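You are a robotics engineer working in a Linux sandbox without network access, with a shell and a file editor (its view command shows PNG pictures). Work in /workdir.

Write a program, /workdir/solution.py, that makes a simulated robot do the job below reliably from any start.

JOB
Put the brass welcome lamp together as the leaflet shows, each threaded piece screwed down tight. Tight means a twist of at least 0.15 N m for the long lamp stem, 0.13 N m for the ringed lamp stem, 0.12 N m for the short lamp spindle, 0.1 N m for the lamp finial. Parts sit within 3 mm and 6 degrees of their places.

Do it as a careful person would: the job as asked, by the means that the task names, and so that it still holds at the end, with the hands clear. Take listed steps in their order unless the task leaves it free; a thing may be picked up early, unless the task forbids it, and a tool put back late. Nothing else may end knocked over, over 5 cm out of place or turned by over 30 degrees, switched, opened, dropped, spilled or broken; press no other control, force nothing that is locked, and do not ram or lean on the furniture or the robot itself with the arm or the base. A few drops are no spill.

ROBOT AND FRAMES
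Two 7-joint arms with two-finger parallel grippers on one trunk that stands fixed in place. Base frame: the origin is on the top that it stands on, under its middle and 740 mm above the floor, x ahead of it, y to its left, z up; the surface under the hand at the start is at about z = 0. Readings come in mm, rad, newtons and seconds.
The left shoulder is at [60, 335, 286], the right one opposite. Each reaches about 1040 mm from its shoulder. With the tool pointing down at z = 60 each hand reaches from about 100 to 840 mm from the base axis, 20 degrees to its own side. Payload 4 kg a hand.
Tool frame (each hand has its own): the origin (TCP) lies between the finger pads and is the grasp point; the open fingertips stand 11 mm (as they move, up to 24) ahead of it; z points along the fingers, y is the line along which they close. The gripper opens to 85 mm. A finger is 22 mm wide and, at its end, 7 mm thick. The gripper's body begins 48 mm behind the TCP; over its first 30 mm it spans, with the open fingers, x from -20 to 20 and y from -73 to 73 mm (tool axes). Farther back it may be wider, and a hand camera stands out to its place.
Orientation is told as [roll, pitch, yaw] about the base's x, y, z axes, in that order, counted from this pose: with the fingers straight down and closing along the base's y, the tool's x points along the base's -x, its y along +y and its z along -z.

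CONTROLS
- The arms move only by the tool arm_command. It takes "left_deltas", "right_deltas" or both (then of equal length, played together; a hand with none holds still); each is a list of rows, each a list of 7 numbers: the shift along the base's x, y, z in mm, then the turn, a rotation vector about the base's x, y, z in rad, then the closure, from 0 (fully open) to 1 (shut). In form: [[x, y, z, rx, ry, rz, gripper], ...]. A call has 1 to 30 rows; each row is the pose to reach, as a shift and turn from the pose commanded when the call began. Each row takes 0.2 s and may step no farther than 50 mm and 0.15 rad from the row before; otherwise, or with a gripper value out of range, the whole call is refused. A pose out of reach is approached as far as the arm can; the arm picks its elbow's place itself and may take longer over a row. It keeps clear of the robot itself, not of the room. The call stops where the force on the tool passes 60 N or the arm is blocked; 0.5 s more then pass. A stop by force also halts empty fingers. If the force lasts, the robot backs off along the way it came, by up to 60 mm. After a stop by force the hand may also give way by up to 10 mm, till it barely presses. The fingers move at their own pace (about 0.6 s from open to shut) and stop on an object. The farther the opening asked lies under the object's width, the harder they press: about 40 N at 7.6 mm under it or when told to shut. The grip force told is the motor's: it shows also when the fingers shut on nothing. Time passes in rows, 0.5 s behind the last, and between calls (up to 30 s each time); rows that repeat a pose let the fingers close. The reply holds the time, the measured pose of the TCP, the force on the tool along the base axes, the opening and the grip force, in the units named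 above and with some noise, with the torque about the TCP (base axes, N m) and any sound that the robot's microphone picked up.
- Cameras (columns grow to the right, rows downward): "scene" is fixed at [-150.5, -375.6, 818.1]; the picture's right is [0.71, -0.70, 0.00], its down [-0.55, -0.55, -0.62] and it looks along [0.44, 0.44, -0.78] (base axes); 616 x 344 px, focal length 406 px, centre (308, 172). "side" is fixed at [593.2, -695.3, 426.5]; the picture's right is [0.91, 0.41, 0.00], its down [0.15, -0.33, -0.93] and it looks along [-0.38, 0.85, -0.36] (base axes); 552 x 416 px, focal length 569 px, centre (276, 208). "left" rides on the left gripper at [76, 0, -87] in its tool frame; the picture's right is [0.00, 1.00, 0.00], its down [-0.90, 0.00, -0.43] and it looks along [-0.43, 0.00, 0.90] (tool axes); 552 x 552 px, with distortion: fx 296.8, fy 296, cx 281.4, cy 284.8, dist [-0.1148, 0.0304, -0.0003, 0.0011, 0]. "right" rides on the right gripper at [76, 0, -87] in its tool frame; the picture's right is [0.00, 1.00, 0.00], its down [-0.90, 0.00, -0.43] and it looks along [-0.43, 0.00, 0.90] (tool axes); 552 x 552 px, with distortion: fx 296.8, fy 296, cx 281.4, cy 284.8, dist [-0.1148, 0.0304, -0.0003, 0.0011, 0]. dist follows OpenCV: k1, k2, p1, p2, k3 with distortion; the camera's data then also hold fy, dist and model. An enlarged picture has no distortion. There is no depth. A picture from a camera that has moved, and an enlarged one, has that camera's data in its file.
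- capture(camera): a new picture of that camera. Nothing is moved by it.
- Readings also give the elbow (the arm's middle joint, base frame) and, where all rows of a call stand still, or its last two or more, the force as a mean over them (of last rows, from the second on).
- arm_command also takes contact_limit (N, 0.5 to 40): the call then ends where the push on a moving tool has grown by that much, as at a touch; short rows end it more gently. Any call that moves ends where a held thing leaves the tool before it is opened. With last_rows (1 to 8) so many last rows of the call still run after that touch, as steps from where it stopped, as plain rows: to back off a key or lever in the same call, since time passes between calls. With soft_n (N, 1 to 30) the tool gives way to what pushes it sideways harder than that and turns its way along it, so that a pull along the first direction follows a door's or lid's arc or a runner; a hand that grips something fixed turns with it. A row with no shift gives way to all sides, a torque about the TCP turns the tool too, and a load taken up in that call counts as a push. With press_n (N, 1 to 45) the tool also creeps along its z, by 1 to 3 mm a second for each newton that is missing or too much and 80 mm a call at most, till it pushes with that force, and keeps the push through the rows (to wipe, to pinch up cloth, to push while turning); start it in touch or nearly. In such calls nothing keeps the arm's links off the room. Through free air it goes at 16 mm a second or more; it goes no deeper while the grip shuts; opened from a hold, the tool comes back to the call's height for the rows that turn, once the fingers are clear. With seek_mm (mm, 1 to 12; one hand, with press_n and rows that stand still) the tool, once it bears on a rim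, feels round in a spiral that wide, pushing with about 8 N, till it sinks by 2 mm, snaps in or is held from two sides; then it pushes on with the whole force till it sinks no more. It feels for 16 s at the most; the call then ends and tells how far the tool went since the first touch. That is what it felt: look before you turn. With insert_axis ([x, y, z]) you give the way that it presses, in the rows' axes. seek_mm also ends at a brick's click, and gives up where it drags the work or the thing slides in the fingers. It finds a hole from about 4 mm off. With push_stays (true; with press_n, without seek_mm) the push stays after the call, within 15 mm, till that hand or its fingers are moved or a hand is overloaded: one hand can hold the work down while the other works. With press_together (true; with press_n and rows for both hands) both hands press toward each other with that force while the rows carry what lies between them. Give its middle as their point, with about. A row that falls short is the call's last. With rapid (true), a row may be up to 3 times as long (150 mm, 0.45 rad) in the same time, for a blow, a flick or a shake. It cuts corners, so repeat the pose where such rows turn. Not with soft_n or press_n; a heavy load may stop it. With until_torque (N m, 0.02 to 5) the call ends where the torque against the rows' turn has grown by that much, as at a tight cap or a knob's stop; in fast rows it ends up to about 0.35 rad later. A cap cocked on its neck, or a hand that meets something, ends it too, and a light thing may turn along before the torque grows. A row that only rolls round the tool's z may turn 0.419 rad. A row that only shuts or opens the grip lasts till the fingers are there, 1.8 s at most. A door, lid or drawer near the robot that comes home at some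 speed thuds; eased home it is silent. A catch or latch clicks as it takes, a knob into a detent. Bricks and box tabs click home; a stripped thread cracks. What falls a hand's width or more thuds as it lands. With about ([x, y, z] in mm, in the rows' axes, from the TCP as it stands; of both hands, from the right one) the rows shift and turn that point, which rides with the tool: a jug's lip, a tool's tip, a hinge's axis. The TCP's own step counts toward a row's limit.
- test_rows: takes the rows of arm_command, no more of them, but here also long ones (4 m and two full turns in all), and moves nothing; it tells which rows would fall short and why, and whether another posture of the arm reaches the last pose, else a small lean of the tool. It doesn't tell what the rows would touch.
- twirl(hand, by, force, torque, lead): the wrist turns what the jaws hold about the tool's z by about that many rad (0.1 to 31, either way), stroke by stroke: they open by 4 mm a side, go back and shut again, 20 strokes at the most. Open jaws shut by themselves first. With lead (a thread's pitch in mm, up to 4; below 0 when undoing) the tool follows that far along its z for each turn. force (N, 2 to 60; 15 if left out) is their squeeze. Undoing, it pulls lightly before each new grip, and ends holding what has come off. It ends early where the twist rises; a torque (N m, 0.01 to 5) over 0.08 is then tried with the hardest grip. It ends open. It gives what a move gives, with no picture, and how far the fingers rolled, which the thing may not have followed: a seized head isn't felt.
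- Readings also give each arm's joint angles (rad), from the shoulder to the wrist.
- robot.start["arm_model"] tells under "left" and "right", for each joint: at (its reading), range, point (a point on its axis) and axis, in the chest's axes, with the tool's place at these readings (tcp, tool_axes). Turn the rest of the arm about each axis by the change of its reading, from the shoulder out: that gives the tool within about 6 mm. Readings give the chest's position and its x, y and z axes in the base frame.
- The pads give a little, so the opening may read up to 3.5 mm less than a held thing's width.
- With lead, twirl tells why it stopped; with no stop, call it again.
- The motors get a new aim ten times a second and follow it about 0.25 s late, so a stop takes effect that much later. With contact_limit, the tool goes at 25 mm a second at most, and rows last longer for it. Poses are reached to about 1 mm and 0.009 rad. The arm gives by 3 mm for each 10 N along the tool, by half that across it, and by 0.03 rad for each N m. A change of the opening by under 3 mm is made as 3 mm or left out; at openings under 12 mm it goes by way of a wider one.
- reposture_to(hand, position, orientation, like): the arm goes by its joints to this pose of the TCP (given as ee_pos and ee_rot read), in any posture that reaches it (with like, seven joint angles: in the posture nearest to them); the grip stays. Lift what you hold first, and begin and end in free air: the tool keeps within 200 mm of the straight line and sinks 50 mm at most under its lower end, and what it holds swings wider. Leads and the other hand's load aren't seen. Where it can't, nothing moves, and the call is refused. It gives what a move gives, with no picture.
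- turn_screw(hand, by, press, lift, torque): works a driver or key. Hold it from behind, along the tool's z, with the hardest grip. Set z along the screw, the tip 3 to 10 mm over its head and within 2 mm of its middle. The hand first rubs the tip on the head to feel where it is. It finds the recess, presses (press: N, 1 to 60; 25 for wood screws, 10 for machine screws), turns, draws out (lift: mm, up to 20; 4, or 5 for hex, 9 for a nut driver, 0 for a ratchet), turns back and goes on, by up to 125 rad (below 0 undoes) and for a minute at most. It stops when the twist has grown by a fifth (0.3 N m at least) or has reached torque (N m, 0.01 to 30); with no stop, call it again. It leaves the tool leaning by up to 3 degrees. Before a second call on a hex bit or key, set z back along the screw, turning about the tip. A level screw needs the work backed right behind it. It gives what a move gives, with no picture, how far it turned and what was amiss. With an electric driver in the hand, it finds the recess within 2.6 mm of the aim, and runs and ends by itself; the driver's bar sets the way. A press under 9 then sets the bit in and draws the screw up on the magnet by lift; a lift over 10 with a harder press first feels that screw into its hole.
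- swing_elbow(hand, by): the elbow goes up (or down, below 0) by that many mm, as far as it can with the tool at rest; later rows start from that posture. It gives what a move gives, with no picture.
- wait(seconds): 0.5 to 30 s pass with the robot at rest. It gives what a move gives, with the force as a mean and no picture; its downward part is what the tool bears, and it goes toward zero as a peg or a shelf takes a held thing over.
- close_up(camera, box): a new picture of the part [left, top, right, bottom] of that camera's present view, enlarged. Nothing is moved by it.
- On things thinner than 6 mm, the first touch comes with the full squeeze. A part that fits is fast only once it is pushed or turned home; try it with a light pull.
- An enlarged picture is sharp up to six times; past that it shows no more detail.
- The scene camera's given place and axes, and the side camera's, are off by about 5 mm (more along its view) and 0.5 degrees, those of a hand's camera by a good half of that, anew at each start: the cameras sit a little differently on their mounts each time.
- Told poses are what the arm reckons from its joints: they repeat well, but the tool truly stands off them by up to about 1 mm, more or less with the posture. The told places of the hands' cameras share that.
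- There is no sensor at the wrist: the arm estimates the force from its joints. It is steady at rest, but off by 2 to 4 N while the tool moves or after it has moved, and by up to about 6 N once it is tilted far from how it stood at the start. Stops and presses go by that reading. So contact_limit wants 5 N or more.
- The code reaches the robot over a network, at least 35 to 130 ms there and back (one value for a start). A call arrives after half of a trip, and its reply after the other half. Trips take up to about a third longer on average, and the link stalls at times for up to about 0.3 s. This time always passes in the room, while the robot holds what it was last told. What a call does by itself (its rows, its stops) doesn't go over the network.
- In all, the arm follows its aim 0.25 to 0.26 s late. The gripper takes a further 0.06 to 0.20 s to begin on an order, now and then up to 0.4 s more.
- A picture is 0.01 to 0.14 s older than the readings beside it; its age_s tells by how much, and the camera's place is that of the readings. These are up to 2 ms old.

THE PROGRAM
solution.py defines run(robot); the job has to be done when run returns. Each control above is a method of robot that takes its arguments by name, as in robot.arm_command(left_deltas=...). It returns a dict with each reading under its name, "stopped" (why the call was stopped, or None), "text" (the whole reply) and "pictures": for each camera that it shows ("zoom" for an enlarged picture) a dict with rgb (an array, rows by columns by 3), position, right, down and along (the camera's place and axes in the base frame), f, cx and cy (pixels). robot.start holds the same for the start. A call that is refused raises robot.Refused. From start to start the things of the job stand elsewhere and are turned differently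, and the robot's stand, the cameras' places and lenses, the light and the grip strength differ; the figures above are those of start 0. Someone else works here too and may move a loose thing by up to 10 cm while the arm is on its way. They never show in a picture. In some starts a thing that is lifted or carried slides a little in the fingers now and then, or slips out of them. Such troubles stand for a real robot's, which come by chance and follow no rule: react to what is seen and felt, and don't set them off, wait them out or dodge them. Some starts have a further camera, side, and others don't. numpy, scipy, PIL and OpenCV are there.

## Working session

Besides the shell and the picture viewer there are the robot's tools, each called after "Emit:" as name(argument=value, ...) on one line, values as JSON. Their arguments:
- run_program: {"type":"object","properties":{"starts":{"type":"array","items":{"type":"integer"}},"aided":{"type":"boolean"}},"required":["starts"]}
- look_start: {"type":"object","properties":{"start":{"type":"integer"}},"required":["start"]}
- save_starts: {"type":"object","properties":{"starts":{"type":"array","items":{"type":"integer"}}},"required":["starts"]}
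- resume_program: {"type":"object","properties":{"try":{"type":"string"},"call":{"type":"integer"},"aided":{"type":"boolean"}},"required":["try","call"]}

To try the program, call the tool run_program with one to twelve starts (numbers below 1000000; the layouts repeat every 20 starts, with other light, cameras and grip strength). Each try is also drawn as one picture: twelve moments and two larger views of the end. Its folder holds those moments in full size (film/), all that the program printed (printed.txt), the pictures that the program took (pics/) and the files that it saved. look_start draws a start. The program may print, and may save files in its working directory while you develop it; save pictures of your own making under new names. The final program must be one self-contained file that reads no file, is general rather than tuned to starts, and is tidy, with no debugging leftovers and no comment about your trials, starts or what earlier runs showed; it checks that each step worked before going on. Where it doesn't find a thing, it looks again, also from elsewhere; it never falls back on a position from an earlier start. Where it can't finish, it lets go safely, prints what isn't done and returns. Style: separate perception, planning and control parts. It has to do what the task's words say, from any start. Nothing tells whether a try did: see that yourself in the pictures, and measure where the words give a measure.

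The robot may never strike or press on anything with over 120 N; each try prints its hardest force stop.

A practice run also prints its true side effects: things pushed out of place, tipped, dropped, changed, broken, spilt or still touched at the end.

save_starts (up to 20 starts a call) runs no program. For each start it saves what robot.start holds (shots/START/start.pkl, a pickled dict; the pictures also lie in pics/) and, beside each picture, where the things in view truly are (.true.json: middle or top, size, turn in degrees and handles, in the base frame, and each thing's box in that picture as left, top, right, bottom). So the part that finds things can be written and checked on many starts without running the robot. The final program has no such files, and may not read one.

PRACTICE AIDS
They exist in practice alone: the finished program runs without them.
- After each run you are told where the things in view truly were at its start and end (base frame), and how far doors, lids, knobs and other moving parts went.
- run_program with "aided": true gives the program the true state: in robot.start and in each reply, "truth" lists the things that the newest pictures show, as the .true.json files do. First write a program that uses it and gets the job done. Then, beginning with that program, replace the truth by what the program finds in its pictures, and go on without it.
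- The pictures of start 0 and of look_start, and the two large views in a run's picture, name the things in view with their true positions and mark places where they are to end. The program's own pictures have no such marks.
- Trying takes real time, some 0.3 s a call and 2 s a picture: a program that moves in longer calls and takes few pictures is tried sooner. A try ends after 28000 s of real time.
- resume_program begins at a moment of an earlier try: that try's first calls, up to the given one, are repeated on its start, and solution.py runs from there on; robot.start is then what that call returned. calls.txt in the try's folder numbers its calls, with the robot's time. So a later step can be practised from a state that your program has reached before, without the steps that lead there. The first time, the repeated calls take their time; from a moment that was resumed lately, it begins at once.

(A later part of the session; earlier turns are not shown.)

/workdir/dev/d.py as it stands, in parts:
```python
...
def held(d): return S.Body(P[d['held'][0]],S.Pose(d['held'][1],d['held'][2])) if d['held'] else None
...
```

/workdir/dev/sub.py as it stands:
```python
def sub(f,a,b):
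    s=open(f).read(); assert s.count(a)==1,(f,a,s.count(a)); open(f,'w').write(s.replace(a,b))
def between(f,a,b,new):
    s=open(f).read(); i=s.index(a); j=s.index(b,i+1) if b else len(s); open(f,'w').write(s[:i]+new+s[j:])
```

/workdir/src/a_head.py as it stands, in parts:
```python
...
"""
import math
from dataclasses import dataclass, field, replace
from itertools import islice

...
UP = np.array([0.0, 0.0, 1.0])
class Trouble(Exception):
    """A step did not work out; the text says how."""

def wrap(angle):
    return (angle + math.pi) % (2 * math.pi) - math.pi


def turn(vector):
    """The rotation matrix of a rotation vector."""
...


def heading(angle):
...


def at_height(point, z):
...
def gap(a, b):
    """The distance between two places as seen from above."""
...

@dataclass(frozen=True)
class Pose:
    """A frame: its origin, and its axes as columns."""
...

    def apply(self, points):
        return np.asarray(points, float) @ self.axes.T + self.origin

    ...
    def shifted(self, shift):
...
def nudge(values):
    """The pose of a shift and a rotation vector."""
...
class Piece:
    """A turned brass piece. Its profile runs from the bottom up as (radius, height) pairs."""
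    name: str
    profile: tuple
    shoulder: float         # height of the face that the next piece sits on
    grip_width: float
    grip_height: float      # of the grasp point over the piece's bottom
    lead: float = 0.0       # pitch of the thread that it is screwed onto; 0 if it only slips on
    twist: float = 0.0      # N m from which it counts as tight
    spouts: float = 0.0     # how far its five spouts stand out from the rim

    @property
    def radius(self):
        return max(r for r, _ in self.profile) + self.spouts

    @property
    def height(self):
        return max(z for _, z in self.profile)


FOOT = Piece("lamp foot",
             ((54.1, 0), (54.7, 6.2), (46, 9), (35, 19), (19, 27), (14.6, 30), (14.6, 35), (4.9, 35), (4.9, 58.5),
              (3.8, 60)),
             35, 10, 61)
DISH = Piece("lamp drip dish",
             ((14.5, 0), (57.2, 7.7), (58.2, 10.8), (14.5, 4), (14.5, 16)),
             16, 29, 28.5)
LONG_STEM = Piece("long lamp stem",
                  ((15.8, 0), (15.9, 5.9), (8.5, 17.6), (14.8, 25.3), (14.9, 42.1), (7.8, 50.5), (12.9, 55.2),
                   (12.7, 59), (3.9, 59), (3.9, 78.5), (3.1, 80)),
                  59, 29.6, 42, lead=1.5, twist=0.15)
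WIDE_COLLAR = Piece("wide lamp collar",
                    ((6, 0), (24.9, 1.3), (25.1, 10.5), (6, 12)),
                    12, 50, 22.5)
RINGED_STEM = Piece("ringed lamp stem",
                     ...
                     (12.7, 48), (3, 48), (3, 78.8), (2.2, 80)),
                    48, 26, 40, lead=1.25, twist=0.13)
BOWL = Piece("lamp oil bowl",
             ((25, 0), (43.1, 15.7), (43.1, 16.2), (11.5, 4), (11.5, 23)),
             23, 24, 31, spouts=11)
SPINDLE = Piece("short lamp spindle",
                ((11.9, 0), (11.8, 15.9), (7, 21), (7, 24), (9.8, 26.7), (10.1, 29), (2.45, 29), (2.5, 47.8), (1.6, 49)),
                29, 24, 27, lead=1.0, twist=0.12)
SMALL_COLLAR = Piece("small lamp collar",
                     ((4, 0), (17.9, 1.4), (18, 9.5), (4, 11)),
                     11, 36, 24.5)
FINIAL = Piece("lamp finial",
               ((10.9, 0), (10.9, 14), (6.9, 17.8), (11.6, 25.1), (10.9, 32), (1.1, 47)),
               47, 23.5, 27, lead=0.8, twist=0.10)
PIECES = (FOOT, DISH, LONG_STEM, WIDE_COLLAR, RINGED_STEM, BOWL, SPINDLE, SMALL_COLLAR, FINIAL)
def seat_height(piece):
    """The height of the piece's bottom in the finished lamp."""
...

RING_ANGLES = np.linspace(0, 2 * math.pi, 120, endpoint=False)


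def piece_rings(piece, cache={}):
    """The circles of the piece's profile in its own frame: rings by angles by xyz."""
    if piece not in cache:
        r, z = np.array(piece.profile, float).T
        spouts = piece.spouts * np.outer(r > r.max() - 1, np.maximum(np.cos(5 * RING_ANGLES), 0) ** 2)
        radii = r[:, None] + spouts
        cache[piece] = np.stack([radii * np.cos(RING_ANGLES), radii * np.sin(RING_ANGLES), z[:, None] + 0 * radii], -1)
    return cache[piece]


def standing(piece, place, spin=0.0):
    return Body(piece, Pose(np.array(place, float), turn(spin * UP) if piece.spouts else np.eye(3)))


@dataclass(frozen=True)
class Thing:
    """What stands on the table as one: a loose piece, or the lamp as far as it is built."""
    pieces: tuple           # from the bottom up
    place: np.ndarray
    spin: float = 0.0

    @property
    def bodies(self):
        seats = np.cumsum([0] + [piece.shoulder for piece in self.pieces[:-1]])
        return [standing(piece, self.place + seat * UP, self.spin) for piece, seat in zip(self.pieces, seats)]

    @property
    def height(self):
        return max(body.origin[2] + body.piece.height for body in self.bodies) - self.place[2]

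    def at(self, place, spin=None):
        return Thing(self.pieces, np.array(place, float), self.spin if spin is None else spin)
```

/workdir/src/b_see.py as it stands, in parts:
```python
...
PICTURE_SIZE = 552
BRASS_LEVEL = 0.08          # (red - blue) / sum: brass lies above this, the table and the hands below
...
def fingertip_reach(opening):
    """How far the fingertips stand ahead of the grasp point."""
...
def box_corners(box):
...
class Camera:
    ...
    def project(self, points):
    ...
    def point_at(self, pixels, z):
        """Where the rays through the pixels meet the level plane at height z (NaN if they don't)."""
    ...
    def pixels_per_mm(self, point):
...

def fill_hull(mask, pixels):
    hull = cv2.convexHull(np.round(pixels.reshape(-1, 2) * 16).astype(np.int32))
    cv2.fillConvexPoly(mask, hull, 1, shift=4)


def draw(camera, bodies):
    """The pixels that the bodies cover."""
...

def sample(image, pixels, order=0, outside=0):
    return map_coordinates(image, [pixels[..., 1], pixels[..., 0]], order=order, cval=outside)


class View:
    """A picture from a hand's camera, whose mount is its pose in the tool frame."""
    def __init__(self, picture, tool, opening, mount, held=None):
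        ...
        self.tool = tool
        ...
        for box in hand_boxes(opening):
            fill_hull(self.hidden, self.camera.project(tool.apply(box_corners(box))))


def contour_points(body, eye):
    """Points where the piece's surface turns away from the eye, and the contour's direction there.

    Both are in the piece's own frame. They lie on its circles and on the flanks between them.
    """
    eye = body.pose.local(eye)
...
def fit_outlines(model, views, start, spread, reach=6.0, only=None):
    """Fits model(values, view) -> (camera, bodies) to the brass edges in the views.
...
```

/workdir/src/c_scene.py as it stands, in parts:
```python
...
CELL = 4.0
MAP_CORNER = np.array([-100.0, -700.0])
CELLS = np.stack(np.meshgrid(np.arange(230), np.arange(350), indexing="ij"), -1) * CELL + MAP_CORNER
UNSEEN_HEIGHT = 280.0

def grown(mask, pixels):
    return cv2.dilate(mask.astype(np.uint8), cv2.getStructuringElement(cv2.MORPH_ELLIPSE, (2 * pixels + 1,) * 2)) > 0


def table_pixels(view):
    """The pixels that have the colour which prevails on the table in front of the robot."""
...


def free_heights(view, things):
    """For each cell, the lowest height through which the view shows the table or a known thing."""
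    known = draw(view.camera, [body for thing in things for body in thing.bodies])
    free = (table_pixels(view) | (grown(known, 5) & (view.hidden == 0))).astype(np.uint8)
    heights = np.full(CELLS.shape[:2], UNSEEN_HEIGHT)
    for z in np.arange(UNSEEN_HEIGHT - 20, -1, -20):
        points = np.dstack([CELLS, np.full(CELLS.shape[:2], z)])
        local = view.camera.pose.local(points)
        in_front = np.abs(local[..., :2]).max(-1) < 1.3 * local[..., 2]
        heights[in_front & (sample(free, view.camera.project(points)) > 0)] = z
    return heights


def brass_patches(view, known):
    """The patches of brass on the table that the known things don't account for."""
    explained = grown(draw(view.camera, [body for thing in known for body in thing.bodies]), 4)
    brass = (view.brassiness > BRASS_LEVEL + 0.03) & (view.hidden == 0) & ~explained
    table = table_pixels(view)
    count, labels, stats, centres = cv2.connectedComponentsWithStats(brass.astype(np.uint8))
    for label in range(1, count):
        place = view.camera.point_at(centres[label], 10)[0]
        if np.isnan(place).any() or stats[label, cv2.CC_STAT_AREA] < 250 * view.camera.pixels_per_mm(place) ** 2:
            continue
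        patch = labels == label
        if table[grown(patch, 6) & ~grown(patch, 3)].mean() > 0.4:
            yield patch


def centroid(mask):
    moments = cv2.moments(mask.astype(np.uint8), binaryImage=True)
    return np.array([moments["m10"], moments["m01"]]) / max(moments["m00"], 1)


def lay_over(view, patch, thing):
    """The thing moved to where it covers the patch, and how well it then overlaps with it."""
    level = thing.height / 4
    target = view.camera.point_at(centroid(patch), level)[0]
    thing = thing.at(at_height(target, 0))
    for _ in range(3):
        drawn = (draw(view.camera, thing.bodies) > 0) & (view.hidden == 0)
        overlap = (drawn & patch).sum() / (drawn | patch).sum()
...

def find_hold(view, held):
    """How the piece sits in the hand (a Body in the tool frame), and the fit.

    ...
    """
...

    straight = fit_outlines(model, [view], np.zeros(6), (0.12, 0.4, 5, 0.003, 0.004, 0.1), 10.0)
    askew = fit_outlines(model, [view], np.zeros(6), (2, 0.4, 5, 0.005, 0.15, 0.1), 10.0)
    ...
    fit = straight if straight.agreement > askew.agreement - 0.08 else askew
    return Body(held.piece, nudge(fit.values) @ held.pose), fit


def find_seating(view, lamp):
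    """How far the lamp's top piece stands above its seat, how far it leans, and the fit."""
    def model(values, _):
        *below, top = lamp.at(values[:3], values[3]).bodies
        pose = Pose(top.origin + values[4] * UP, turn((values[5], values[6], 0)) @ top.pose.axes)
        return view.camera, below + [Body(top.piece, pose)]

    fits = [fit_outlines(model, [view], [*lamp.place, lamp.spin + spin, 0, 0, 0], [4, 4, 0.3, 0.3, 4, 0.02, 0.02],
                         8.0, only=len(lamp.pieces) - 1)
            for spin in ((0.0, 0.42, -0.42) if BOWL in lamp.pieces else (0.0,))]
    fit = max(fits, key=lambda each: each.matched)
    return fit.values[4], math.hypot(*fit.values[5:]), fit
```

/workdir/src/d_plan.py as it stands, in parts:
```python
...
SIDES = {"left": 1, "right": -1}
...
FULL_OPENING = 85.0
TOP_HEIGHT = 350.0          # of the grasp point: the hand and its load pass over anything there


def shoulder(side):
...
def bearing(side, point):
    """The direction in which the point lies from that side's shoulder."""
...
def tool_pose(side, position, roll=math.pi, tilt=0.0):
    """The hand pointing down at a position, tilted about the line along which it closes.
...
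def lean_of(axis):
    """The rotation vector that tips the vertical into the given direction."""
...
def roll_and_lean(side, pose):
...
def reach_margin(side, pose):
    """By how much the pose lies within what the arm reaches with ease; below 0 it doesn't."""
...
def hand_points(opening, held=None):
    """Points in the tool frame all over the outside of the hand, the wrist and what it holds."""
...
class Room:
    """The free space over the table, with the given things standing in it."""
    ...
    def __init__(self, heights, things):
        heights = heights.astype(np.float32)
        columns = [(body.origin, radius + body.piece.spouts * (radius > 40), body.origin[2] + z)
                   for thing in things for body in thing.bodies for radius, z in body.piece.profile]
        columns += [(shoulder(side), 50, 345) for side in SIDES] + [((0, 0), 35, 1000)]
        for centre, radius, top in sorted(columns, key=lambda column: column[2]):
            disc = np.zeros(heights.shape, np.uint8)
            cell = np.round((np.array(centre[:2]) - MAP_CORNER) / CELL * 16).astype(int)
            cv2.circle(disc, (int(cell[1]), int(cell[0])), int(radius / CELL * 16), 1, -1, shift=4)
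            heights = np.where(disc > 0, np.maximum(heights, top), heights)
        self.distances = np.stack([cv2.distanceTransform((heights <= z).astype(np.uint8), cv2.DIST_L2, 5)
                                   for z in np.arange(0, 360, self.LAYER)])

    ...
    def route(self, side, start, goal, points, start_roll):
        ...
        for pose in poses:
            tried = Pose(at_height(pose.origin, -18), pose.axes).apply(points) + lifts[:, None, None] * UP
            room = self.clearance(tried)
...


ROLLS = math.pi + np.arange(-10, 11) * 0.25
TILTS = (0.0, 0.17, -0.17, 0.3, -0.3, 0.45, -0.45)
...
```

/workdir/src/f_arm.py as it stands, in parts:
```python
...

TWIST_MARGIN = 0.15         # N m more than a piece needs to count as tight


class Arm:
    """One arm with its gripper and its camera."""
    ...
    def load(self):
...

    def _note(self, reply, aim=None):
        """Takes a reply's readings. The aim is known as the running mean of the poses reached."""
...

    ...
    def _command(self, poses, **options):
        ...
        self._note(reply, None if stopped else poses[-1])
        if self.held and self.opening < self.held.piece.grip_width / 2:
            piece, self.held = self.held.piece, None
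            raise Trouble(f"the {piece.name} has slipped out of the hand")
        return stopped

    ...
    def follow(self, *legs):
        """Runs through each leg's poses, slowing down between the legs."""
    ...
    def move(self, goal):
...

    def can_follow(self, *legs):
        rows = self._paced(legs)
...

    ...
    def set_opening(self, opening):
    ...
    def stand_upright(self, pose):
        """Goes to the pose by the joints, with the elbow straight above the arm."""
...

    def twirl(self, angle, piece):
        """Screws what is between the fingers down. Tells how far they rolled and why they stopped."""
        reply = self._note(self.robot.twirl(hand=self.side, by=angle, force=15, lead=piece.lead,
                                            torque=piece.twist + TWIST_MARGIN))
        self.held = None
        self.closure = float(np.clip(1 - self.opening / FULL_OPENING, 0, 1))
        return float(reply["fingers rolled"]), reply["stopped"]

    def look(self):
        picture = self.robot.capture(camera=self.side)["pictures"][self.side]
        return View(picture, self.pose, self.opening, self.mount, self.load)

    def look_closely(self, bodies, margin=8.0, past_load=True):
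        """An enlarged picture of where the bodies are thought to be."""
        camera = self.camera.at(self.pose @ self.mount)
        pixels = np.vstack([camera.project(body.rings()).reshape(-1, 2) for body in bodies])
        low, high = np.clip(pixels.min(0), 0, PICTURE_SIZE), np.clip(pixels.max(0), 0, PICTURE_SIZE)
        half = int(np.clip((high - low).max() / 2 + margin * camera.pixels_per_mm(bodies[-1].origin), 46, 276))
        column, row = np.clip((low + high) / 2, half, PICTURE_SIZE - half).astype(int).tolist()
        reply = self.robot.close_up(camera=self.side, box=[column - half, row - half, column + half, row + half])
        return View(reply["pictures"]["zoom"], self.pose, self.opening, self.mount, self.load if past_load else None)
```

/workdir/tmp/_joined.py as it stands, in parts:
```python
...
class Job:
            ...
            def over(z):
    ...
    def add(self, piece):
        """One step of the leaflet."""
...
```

View /workdir/tmp/m1.png

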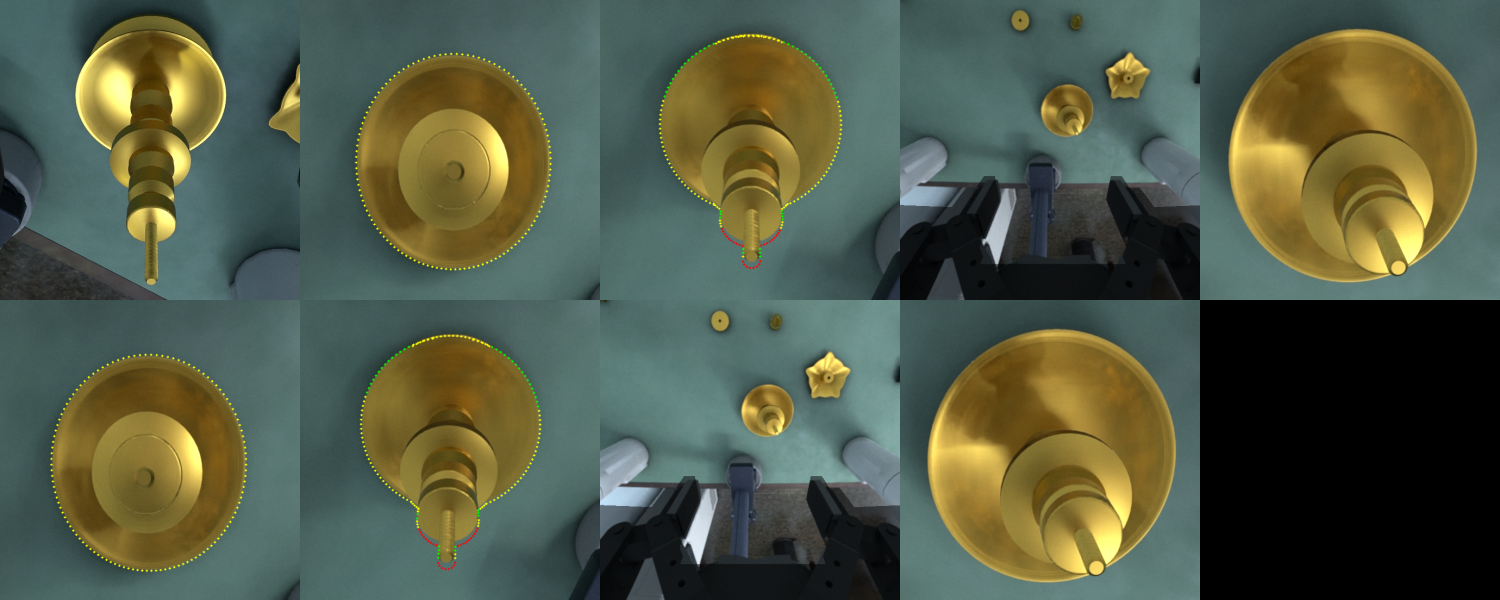

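```bash
cd /workdir && cp -r src tmp/src_014 && python3 - <<'EOF'
import sys; sys.path.insert(0,'dev')
from sub import *
# ---------------- head
f='src/a_head.py'
sub(f,"import math\n","import copy\nimport math\n")
sub(f,'''def wrap(angle):''','''class Drop(Trouble):
    """A piece has left the hand."""

    def __init__(self, load):
        super().__init__(f"the {load.piece.name} has slipped out of the hand")
        self.load = load


def wrap(angle):''')
sub(f,"""    grip_height: float      # of the grasp point over the piece's bottom
""","""    waist: float            # height at which the pads bear on it
""")
for a,b in (("35, 10, 61)","35, 10, 49)"),("16, 29, 28.5)","16, 29, 16.5)"),("59, 29.6, 42,","59, 29.6, 30,"),("12, 50, 22.5)","12, 50, 8)"),("48, 26, 40,","48, 26, 28,"),("23, 24, 31,","23, 24, 19,"),("29, 24, 27,","29, 24, 15,"),("11, 36, 24.5)","11, 36, 8)"),("47, 23.5, 27,","47, 23.5, 15,")): sub(f,a,b)
between(f,"@dataclass(frozen=True)\nclass Body",None,'''RING_ANGLES = np.linspace(0, 2 * math.pi, 120, endpoint=False)


@lru_cache(maxsize=None)
def piece_rings(piece):
    """The circles of the piece's profile in its own frame: rings by angles by xyz."""
    r, z = np.array(piece.profile, float).T
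    radii = r[:, None] + piece.spouts * np.outer(r > r.max() - 1, np.maximum(np.cos(5 * RING_ANGLES), 0) ** 2)
    return np.stack([radii * np.cos(RING_ANGLES), radii * np.sin(RING_ANGLES), z[:, None] + 0 * radii], -1)


@dataclass(frozen=True)
class Body:
    """A piece in a pose; the origin is the middle of its bottom."""
    piece: Piece
    pose: Pose

    @property
    def origin(self):
        return self.pose.origin

    @property
    def waist(self):
        return self.pose.apply(self.piece.waist * UP)

    def rings(self):
        return self.pose.apply(piece_rings(self.piece))


@dataclass(frozen=True)
class Thing:
    """What rests on the table as one: a loose piece, or the lamp as far as it is built."""
    pieces: tuple           # from the bottom up
    pose: Pose = Pose(np.zeros(3))

    @property
    def place(self):
        return self.pose.origin

    @property
    def bodies(self):
        seats = np.cumsum([0] + [piece.shoulder for piece in self.pieces[:-1]])
        return [Body(piece, self.pose @ Pose(seat * UP)) for piece, seat in zip(self.pieces, seats)]

    @property
    def height(self):
        """Of its highest point over the table."""
        return self.bodies[-1].rings()[..., 2].max()

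    @property
    def upright(self):
        return self.pose.lean < 0.05 and abs(self.place[2]) < 2.5

    def moved(self, values):
        """The thing shifted, and turned about its origin by a rotation vector."""
        return Thing(self.pieces, Pose(self.place + values[:3], turn(values[3:6]) @ self.pose.axes))

    def standing(self, place=None):
        """The thing upright on the table: at the place, or under where its top is."""
        place = self.bodies[-1].pose.apply(self.pieces[-1].height * UP) if place is None else place
        spin = math.atan2(self.pose.axes[1, 0], self.pose.axes[0, 0])
        return Thing(self.pieces, Pose(at_height(place, 0), turn(spin * UP)))
''')
sub(f,"from itertools import islice","from functools import lru_cache\nfrom itertools import islice, product")
sub(f,'''    def apply(self, points):''','''    @property
    def lean(self):
        """The angle between its z axis and the vertical."""
        return math.acos(min(abs(self.axes[2, 2]), 1.0))

    def apply(self, points):''')
sub(f,"return self.pose.lean < 0.05 and abs(self.place[2]) < 2.5","return self.pose.axes[2, 2] > math.cos(0.05) and abs(self.place[2]) < 2.5")

# ---------------- see
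f='src/b_see.py'
sub(f,'''def sample(image''','''def grown(mask, pixels):
    return cv2.dilate(mask.astype(np.uint8), cv2.getStructuringElement(cv2.MORPH_ELLIPSE, (2 * pixels + 1,) * 2)) > 0


def sample(image''')
sub(f,'''            fill_hull(self.hidden, self.camera.project(tool.apply(box_corners(box))))
''','''            fill_hull(self.hidden, self.camera.project(tool.apply(box_corners(box))))

    def without(self, things):
        """The view with the things counted as hidden."""
        view = copy.copy(self)
        view.hidden = self.hidden | grown(draw(self.camera, [body for thing in things for body in thing.bodies]), 4)
        return view
''')
sub(f,'''def fill_hull(mask, pixels):
    hull = cv2.convexHull(np.round(pixels.reshape(-1, 2) * 16).astype(np.int32))
    cv2.fillConvexPoly(mask, hull, 1, shift=4)''','''def fill_hull(image, pixels, value=1):
    hull = cv2.convexHull(np.round(pixels.reshape(-1, 2) * 16).astype(np.int32))
    cv2.fillConvexPoly(image, hull, value, shift=4)''')

# ---------------- scene
f='src/c_scene.py'
between(f,"def grown(","def table_pixels","")
between(f,"def free_heights","def find_hold",'''def free_heights(view, things):
    """For each cell, the lowest height through which the view shows the table or a known thing."""
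    free = (table_pixels(view) | (view.without(things).hidden > view.hidden)).astype(np.uint8)
    heights = np.full(CELLS.shape[:2], UNSEEN_HEIGHT)
    for z in np.arange(UNSEEN_HEIGHT - 20, -1, -20):
        points = np.dstack([CELLS, np.full(CELLS.shape[:2], z)])
        local = view.camera.pose.local(points)
        in_front = np.abs(local[..., :2]).max(-1) < 1.3 * local[..., 2]
        heights[in_front & (sample(free, view.camera.project(points)) > 0)] = z
    return heights


def brass_patches(view):
    """The patches of brass that lie on the table, each with its place."""
    table = table_pixels(view)
    brass = (view.brassiness > BRASS_LEVEL + 0.03) & (view.hidden == 0)
    count, labels, stats, centres = cv2.connectedComponentsWithStats(brass.astype(np.uint8))
    for label in range(1, count):
        place = view.camera.point_at(centres[label], 10)[0]
        if np.isnan(place).any() or stats[label, cv2.CC_STAT_AREA] < 100 * view.camera.pixels_per_mm(place) ** 2:
            continue
        patch = labels == label
        surround = grown(patch, 6) & ~grown(patch, 3) & (view.hidden == 0)
        if table[surround].sum() > 0.4 * surround.sum():
            yield patch, place


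def centroid(mask):
    moments = cv2.moments(mask.astype(np.uint8), binaryImage=True)
    return np.array([moments["m10"], moments["m01"]]) / max(moments["m00"], 1)


def covered(view, thing):
    return draw(view.camera, thing.bodies) > view.hidden


def overlap(first, second):
    return np.count_nonzero(first & second) / max(np.count_nonzero(first | second), 1)


def lay_over(view, patch, thing):
    """The thing shifted to where it covers the patch, and how well it then overlaps with it."""
    level = thing.height / 4
    target, here = view.camera.point_at(centroid(patch), level)[0], thing.bodies[0].waist
    for _ in range(3):
        thing = thing.moved([*(target - here)[:2], 0, 0, 0, 0])
        drawn = covered(view, thing)
        here = view.camera.point_at(centroid(drawn), level)[0]
        if not 0.25 < np.count_nonzero(drawn) / np.count_nonzero(patch) < 4 or np.isnan(here).any():
            return thing, 0.0
    return thing, overlap(drawn, patch)


def spins(thing):
    """The turns about the vertical from which to start a fit: only the bowl's spouts tell one."""
    return (0.0, 0.42, -0.42) if BOWL in thing.pieces and thing.pose.lean < 0.5 else (0.0,)


def locate(views, thing, doubt, reach=8.0):
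    """The thing where the views show it, near where it was thought to be, and the fit.

    doubt tells how far its height and its lean may be off.
    """
    def model(values, view):
        return view.camera, thing.moved(values).bodies

    turning = 0.3 if BOWL in thing.pieces or thing.pose.lean > 0.05 else 1e-3
    fits = [fit_outlines(model, views, [0, 0, 0, 0, 0, spin], [10, 10, doubt[0], doubt[1], doubt[1], turning], reach)
            for spin in spins(thing)]
    fit = max(fits, key=lambda each: each.support)
    return thing.moved(fit.values), fit


def resting_poses(piece):
    """The piece standing, leaning and lying in all directions, each time touching the table."""
    tips = [np.zeros(3)] + [tilt * heading(angle) for tilt in (0.4, 1.0, math.pi / 2, 2.1) for angle in RING_ANGLES[::6]]
    for axes in map(turn, tips):
        yield Thing((piece,), Pose(-(piece_rings(piece) @ axes[2]).min() * UP, axes))


def identify(views, place, pieces):
    """Which of the pieces rests at the place, in whatever pose, by views from several sides; or None."""
    patches = []
    for view in views:
        near = np.zeros(view.hidden.shape, np.uint8)
        circles = [at_height(place + 65 * heading(angle), z) for angle in RING_ANGLES[::6] for z in (0, 50)]
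        fill_hull(near, view.camera.project(circles))
        table_level = np.percentile(view.brassiness[view.hidden == 0], 30)
        patches.append((near > view.hidden) & (view.brassiness > table_level + 0.12))
    clearest = max(range(len(views)), key=lambda i: patches[i].sum() / views[i].camera.pixels_per_mm(place) ** 2)
    if not patches[clearest].any():
        return None

    def match(thing):
        return np.mean([overlap(covered(view, thing), patch) for view, patch in zip(views, patches)])

    found = []
    for piece in pieces:
        laid = [lay_over(views[clearest], patches[clearest], thing) for thing in resting_poses(piece)]
        for guess in sorted((thing for thing, share in laid if share > 0.3), key=match, reverse=True)[:5]:
            thing, fit = locate(views, guess, (5.0, 0.3), 10.0)
            print("DEV identify", piece.name, round(match(guess), 2), round(match(thing), 2), round(fit.support, 2), round(fit.agreement, 2), fit.points, np.round(thing.place, 1), np.round(thing.pose.axes[:, 2], 2))
            if fit.good and match(thing) > 0.4:
                found.append((fit.agreement + match(thing), thing))
    return max(found, key=lambda entry: entry[0])[1] if found else None


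def find_mount(views, mount, thing):
    """A camera's true mount and the thing's place, from views of it from many sides; and the fit."""
    def estimate(values):
        return mount @ nudge(values[:6]), thing.moved([values[6], values[7], 0, 0, 0, values[8]])

    def model(values, view):
        refined, placed = estimate(values)
        return view.camera.at(view.tool @ refined), placed.bodies

    turning = 0.3 if BOWL in thing.pieces else 1e-3
    fit = fit_outlines(model, views, np.zeros(9), [3, 3, 4, 0.006, 0.006, 0.006, 10, 10, turning], 12.0)
    return *estimate(fit.values), fit


''')
between(f,"    straight = fit_outlines(model","    return Body(held.piece, nudge",'''    def best(spread):
        fits = []
        for slide in (0, 10, 20, 30, 40):
            fits.append(fit_outlines(model, [view], [*(-slide * held.pose.axes[:, 2]), 0, 0, 0], spread, 8.0))
            if fits[-1].good:
                break
        return max(fits, key=lambda each: each.agreement)

    straight, askew = best((0.12, 0.4, 5, 0.003, 0.004, 0.1)), best((2, 0.4, 5, 0.005, 0.15, 0.1))
    print("DEV hold", np.round(straight.values, 3), round(straight.agreement, 2), np.round(askew.values, 3), round(askew.agreement, 2))
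    fit = straight if straight.agreement > askew.agreement - 0.08 else askew
''')
between(f,"def find_seating",None,'''def find_seating(view, lamp):
    """The lamp as the view shows it, how far its top piece stands above its seat and leans, and the fit."""
    def model(values, _):
        *below, top = lamp.moved(values).bodies
        pose = Pose(top.origin + values[6] * UP, turn((values[7], values[8], 0)) @ top.pose.axes)
        return view.camera, below + [Body(top.piece, pose)]

    spread = [4, 4, 0.3, 0.002, 0.002, 0.3 if BOWL in lamp.pieces else 1e-3, 4, 0.02, 0.02]
    fits = []
    for rise in np.arange(0, 40, 8):
        fits += [fit_outlines(model, [view], [0, 0, 0, 0, 0, spin, rise, 0, 0], spread, 8.0, only=len(lamp.pieces) - 1)
                 for spin in spins(lamp)]
        if any(each.good for each in fits):
            break
    fit = max(fits, key=lambda each: (each.good, each.matched))
    return lamp.moved(fit.values).standing(), fit.values[6], math.hypot(*fit.values[7:]), fit
''')

# ---------------- plan
f='src/d_plan.py'
between(f,"        heights = heights.astype(np.float32)","        self.distances =",'''        heights = heights.astype(np.float32)
        circle = np.array([heading(angle) for angle in RING_ANGLES])
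        blocks = [rings[lower:lower + 2].reshape(-1, 3) for thing in things
                  for rings in map(Body.rings, thing.bodies) for lower in range(len(rings) - 1)]
        blocks += [at_height(shoulder(side), 345) + 50 * circle for side in SIDES] + [1000 * UP + 35 * circle]
        known = np.zeros_like(heights)
        for block in sorted(blocks, key=lambda block: block[:, 2].max()):
            fill_hull(known, ((block[:, :2] - MAP_CORNER) / CELL)[:, ::-1], block[:, 2].max())
        heights = np.maximum(heights, known)
''')
sub(f,"at_height(pose.origin, -18)","at_height(pose.origin, -HEADROOM)")
sub(f,"""pass over anything there
""","""pass over anything there
HEADROOM = 22.0             # between the hand with its load and what it passes over
""")
between(f,"ROLLS = math.pi",None,'''ROLLS = math.pi + np.arange(-9, 10) * math.pi / 12
TILTS = (0.0, 0.17, -0.17, 0.3, -0.3, 0.45, -0.45, 0.6, -0.6, 0.75, -0.75, 0.9, -0.9)
FINGER_PLAY = 18.0          # how much wider than a piece the fingers open round it
PAD_MIDDLE = 12.0           # ahead of the grasp point


@dataclass(frozen=True)
class Grasp:
    """A way to take a piece: the hand's axes, which are tilted against the piece's own axis."""
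    side: str
    axes: np.ndarray
    tilt: float

    def pose(self, body):
        """The tool's pose with the pads at the piece's waist, or as near as the fingertips allow."""
        pose = Pose(body.waist - PAD_MIDDLE * self.axes[:, 2], self.axes)
        width = body.piece.grip_width
        tips = [(x, side * y, fingertip_reach(width)) for x in (-11, 11) for side in (-1, 1)
                for y in (width / 2, (width + FINGER_PLAY) / 2 + 7)]
        floor = max(1.7, body.waist[2] - 11.5 if body.pose.lean < 0.5 else 0)
        return pose.shifted(max(floor - pose.apply(tips)[:, 2].min(), 0) * UP)

    def viewpoint(self, body):
        """Where the hand stops short of the piece to look at it."""
        pose = self.pose(body)
        back = max(42 - pose.local(body.rings())[..., 2].min(), 45)
        return pose.shifted(-back * self.axes[:, 2])


def ranked_grasps(room, side, body, tilts=(0.0,), least=4.0):
    """The grasps in reach that leave the hand that much room, the most comfortable first."""
    points = hand_points(body.piece.grip_width + FINGER_PLAY)
    tipped = lean_of(body.pose.axes[:, 2])
    level_roll = math.atan2(-tipped[0], tipped[1]) - bearing(side, body.waist) if tipped.any() else 0.0
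    ranked = []
    for tilt, roll in product(tilts, level_roll + RING_ANGLES[::5]):
        grasp = Grasp(side, turn(tipped) @ tool_pose(side, body.waist, roll, tilt).axes, tilt)
        if grasp.axes[2, 2] > -math.cos(1.0):
            continue
        pose, viewpoint = grasp.pose(body), grasp.viewpoint(body)
        across, _, ahead = pose.local(body.waist)
        on_pads = abs(across) < 8.5 and ahead < fingertip_reach(body.piece.grip_width) - 2.5
        off_table = pose.apply(points[points[:, 2] < -40])[:, 2].min() > 8
        strain = abs(roll_and_lean(side, pose)[0] - math.pi)
        if on_pads and off_table and strain < 2.4 and min(reach_margin(side, pose), reach_margin(side, viewpoint)) > 0:
            clearance = min(room.clearance(each.apply(points)) for each in (pose, viewpoint))
            if clearance >= least:
                awkwardness = 4 * strain + 30 * (tilt ** 2 + pose.lean ** 2) + 40 * abs(grasp.axes[2, 1])
                ranked.append((min(clearance, 22) - awkwardness, grasp))
    return [grasp for _, grasp in sorted(ranked, key=lambda entry: -entry[0])]


def building_room(room, side, place):
    """How much room the hand has to put the lamp together at the place; below 0 it can't."""
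    def grip(piece):
        return at_height(place, seat_height(piece) + piece.waist + PAD_MIDDLE)

    points = hand_points(50)
    reach = min(reach_margin(side, tool_pose(side, position)) for position in (grip(DISH), grip(FINIAL) + 45 * UP))
    return min(reach, min(room.clearance(tool_pose(side, grip(LONG_STEM), roll).apply(points))
                          for roll in RING_ANGLES[::10]) - 5)


def places_near(point):
    """Places on the table in front of the robot, the nearest to the point first."""
    places = np.array([(x, y, 0.0) for x in np.arange(160, 561, 20) for y in np.arange(-420, 421, 20)])
    return places[np.argsort(np.linalg.norm(places - at_height(point, 0), axis=1))]


def viewpoints(room, side, place, offsets, rolls, points):
    """Level poses, where there is room, that have the place at one of the offsets in the tool frame."""
    for offset, roll in product(offsets, rolls):
        axes = tool_pose(side, place, roll).axes
        pose = Pose(at_height(place, 0) - axes @ offset, axes)
        in_range = abs(roll_and_lean(side, pose)[0] - math.pi) < 2.5
        if in_range and reach_margin(side, pose) > 0 and room.clearance(pose.apply(points) - 8 * UP) > 10:
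            yield pose


def orbit(room, side, place, offsets):
    """Viewpoints on three sides of a place, for each of the offsets; higher up where there is no room."""
    points = hand_points(FULL_OPENING)
    return [pose for roll, offset in product((math.pi - 1.8, math.pi, math.pi + 1.8), offsets)
            for pose in islice(viewpoints(room, side, place, [offset + lift * UP for lift in (0, 60, 120, 180)],
                                          roll + np.array([0, 0.3, -0.3]), points), 1)]


def carrying_pose(side, held, place, roll):
    """The tool's pose that puts the held piece upright with its bottom at the place."""
    level = tool_pose(side, place, roll).axes
    axes = turn(-lean_of(level @ held.pose.axes[:, 2])) @ level
    return Pose(np.array(place, float) - axes @ held.origin, axes)
''')

# ---------------- arm
f='src/f_arm.py'
between(f,"        if self.held and self.opening <","        return stopped",'''        if self.held and self.closure == 1 and self.opening < EMPTY_OPENING:
            load, self.held = self.load, None
            raise Drop(load)
''')
sub(f,"counts as tight" if 0 else "to count as tight\n","to count as tight\nEMPTY_OPENING = 2.0         # the fingers have shut on nothing\n")
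between(f,"    def twirl(","    def look(",'''    def twirl(self, angle, piece):
        """Screws the piece between the fingers down, or up. Tells how far they rolled and why they stopped."""
        self.held = None
        options = {"torque": piece.twist + TWIST_MARGIN} if angle > 0 else {}
        reply = self._note(self.robot.twirl(hand=self.side, by=angle, force=15 if angle > 0 else 40,
                                            lead=math.copysign(piece.lead, angle), **options))
        self.closure = float(np.clip(1 - self.opening / FULL_OPENING, 0, 1))
        return float(reply["fingers rolled"]), reply["stopped"]

''')
between(f,"    def look_closely(",None,'''    def look_closely(self, bodies, margin=8.0, past_load=True):
        """An enlarged picture of where the bodies are thought to be."""
        camera = self.camera.at(self.pose @ self.mount)
        pixels = np.vstack([camera.project(body.rings()).reshape(-1, 2) for body in bodies])
        low, high = np.clip(pixels.min(0), 0, PICTURE_SIZE), np.clip(pixels.max(0), 0, PICTURE_SIZE)
        half = int(np.clip((high - low).max() / 2 + margin * camera.pixels_per_mm(bodies[-1].origin), 46, 276))
        column, row = np.clip((low + high) / 2, half, PICTURE_SIZE - half).astype(int).tolist()
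        reply = self.robot.close_up(camera=self.side, box=[column - half, row - half, column + half, row + half])
        return View(reply["pictures"]["zoom"], self.pose, self.opening, self.mount, self.load if past_load else None)
''')
sub(f,'''    def _note(self''','''    @property
    def doubt(self):
        """How far the height and the lean of a standing thing may seem off in this arm's pictures."""
        return (0.5, 0.002) if self.calibrated else (4.0, 0.012)

    def _note(self''')
sub(f,'''    def can_follow(''','''    def back_off(self, distance):
        self.move(self.aim.shifted(-distance * self.aim.axes[:, 2]))

    def can_follow(''')
EOF
cat > src/g_job.py <<'EOF'


# --------------------------------------------------------------------------------------------------
# Control: getting about and looking
# --------------------------------------------------------------------------------------------------

PARKING = (290.0, 400.0, 400.0)     # for the left hand; the right one's is its mirror image
SURVEY = ((180, 160), (300, 330), (430, 200), (530, 60))
FURTHER_SURVEY = ((300, 40), (200, -40), (420, -20), (480, 360), (230, 450), (300, 180))


def mirrored(side, point):
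    return np.array([point[0], SIDES[side] * point[1], point[2]], float)


class Bench:
    """The two arms, what is known of the table, and the ways to find out more."""

    def __init__(self, robot):
        self.arms = {side: Arm(robot, side) for side in SIDES}
        self.active = None
        self.heights = np.full(CELLS.shape[:2], UNSEEN_HEIGHT)
        self.things = {}                # as last seen, by their lowest piece
        self.missing = set(PIECES)      # those that have yet to be found, or found again

    @property
    def lamp(self):
        return self.things[FOOT]

    @property
    def known(self):
        return [thing for key, thing in self.things.items() if key not in self.missing]

    def room(self, *without):
        return Room(self.heights, [thing for key, thing in self.things.items() if key not in without])

    def found(self, thing):
        self.things[thing.pieces[0]] = thing
        self.missing.discard(thing.pieces[0])

    def lose(self, key, why):
        self.missing.add(key)
        return Trouble(f"the {key.name} {why}")

    def note_fall(self, body):
        """A piece has fallen from where the body is, and may have hit the things near it."""
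        self.things[body.piece] = Thing((body.piece,), body.pose).standing()
        self.missing |= {key for key, thing in self.things.items() if gap(thing.place, body.origin) < 150}

    def get_ready(self):
        for arm in self.arms.values():
            arm.move(arm.aim.shifted(max(380 - arm.aim.origin[2], 0) * UP))
        for side in sorted(SIDES, key=lambda side: -SIDES[side] * self.arms[side].aim.origin[1]):
            self.arms[side].stand_upright(tool_pose(side, mirrored(side, PARKING)))

    def route(self, arm, goal, room):
        return room.route(arm.side, arm.aim, goal, hand_points(arm.opening, arm.held), arm.roll)

    def travel(self, arm, goals):
        """Goes to the first of the goals that the arm can get to, and tells its index (or None)."""
        room = self.room()
        for index, goal in enumerate(goals):
            legs = self.route(arm, goal, room)
            if arm.can_follow(*legs):
                arm.follow(*legs)
                return index
        return None

    def park(self):
        """Takes the working arm out of the way and sets its elbow straight."""
        if self.active:
            arm = self.active
            parking = tool_pose(arm.side, mirrored(arm.side, PARKING))
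            if self.travel(arm, [parking]) is None:
                arm.move(arm.aim.shifted(max(TOP_HEIGHT - arm.aim.origin[2], 0) * UP))
            arm.stand_upright(parking)
            self.active = None

    def use(self, side):
        """The arm of that side, with the other one out of its way."""
        if self.active is not self.arms[side]:
            self.park()
            self.active = self.arms[side]
        return self.active

    def spot(self, arm, key, reach=8.0):
        """Measures anew where a thing rests that is in view of the arm's camera."""
        expected = self.things[key]
        view = arm.look_closely(expected.bodies, reach + 4)
        thing, fit = locate([view], expected, arm.doubt, reach)
        if not fit.good:
            raise self.lose(key, "is not where it was")
        self.found(thing.standing() if expected.upright else thing)
        return view

    def calibrate(self, side):
        """Finds how a hand's camera truly sits, by looking at one thing from all sides."""
        arm, room = self.use(side), self.room()

        def stations(thing):
            low = max(thing.height + 50, 115)
            return orbit(room, side, thing.place, np.array([(76, 0, low), (-10, 0, low), (20, 0, min(low + 130, 380))]))

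        def merit(thing):
            comfort = min(reach_margin(side, tool_pose(side, thing.place + 115 * UP)), gap(thing.place, (0, 0)) - 130, 90)
            return len(stations(thing)) + comfort / 30 + 1.5 * (thing.pieces == (FOOT,)) + thing.pieces[0].radius / 50

        arm.set_opening(FULL_OPENING)
        for target in sorted((thing for thing in self.known if thing.upright), key=merit, reverse=True):
            key, views = target.pieces[0], []
            for pose in stations(target):
                if self.travel(arm, [pose]) is not None:
                    views.append(self.spot(arm, key, 14.0))
            if len(views) >= 7:
                mount, thing, fit = find_mount(views, arm.mount, self.things[key])
                if fit.support > 0.5:
                    arm.mount, arm.calibrated = mount, True
                    return self.found(thing)
        raise Trouble(f"the {side} camera could not be calibrated")

    def ready_arm(self, side):
        if not self.arms[side].calibrated:
            self.calibrate(side)
        return self.use(side)

    def recognise(self, arm, guesses):
        """Takes a closer look, and notes the one of the guessed things that is clearly there."""
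        close = arm.look_closely([body for thing in guesses for body in thing.bodies], 12.0)
        (thing, fit), *others = sorted((locate([close], guess, arm.doubt) for guess in guesses),
                                       key=lambda entry: -entry[1].support)
        clear = fit.good and fit.support > 0.6 and all(other.support < fit.support - 0.15 for _, other in others)
        if clear:
            self.found(thing.standing())
        return clear

    def look_around(self, arm):
        """Looks for standing things. Tells the wide view, and the places of brass that is none of them."""
        wide = arm.look()
        for thing in [thing for key, thing in self.things.items() if key in self.missing and thing.upright]:
            shown = covered(wide, thing)
            if np.count_nonzero(shown & (wide.brassiness > BRASS_LEVEL)) > 0.6 * np.count_nonzero(shown):
                self.recognise(arm, [thing])
        candidates = [self.things.get(key, Thing((key,))).standing() for key in PIECES
                      if key in self.things or key in self.missing]
        rest, strays = wide.without(self.known), []
        for patch, place in brass_patches(rest):
            laid = sorted((lay_over(rest, patch, thing) for thing in candidates), key=lambda entry: -entry[1])
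            guesses = [thing for thing, share in laid if share > max(0.55, laid[0][1] - 0.2)]
            if not (guesses and self.recognise(arm, guesses)):
                strays.append(place)
        return wide, strays

    def study(self, place):
        """Looks from several sides at brass that doesn't stand like a piece, to see if one has fallen there."""
        room = self.room()
        plans = {side: orbit(room, side, place, np.array([(76, 0, 130), (10, 0, 130)])) for side in SIDES}
        side = max(SIDES, key=lambda side: len(plans[side]) + 2.5 * (self.arms[side] is self.active))
        if len(plans[side]) < 2:
            return
        arm, views = self.ready_arm(side), []
        arm.set_opening(FULL_OPENING)
        for pose in plans[side]:
            if self.travel(arm, [pose]) is not None:
                views.append(arm.look_closely([Body(FOOT, Pose(at_height(place, 0)))], 12.0).without(self.known))
        pieces = [key for key in self.missing if len(self.things.get(key, Thing((key,))).pieces) == 1]
        thing = identify(views, place, pieces) if len(views) > 1 else None
        if thing:
            self.found(thing.standing() if thing.upright else thing)

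    def lookouts(self, whole_table):
        """The hands and their places for a search: over where things were lost, then all over."""
        sides = sorted(SIDES, key=lambda side: self.arms[side] is not self.active)
        lost = [thing.place for key, thing in self.things.items() if key in self.missing]
        near = [(side, at_height(place - back * heading(bearing(side, place)), 320))
                for side, place, back in product(sides, [] if whole_table else lost[:3], (30, -50))]
        far = [(side, mirrored(side, (x, y, TOP_HEIGHT)))
               for spots, order in ((SURVEY, sides), (FURTHER_SURVEY, sides[::-1])) for side in order for x, y in spots]
        poses = [(side, tool_pose(side, position, math.pi - bearing(side, position))) for side, position in near + far]
        return [(side, pose) for side, pose in poses if reach_margin(side, pose) > 0]

    def search(self, whole_table=False):
        """Looks from above until all missing things are found, and maps the table on the way."""
        least = 2 * len(SURVEY) if whole_table else 0
        views, studied = [], []
        for side, pose in self.lookouts(whole_table):
            if not self.missing and len(views) >= least:
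                break
            if self.travel(self.use(side), [pose]) is None:
                continue
            wide, strays = self.look_around(self.active)
            views.append(wide)
            if len(views) >= least:
                self.heights = np.minimum.reduce([self.heights] + [free_heights(view, self.known) for view in views[-max(least, 1):]])
                bare = Room(self.heights, [])
                for place in strays:
                    new = bare.clearance(at_height(place, 0)[None]) > 4 and all(gap(place, old) > 25 for old in studied)
                    if self.missing and new:
                        studied.append(place)
                        self.study(place)
        if self.missing:
            raise Trouble("not found: " + ", ".join(key.name for key in PIECES if key in self.missing))
EOF
echo
```

```text
(no output)
```

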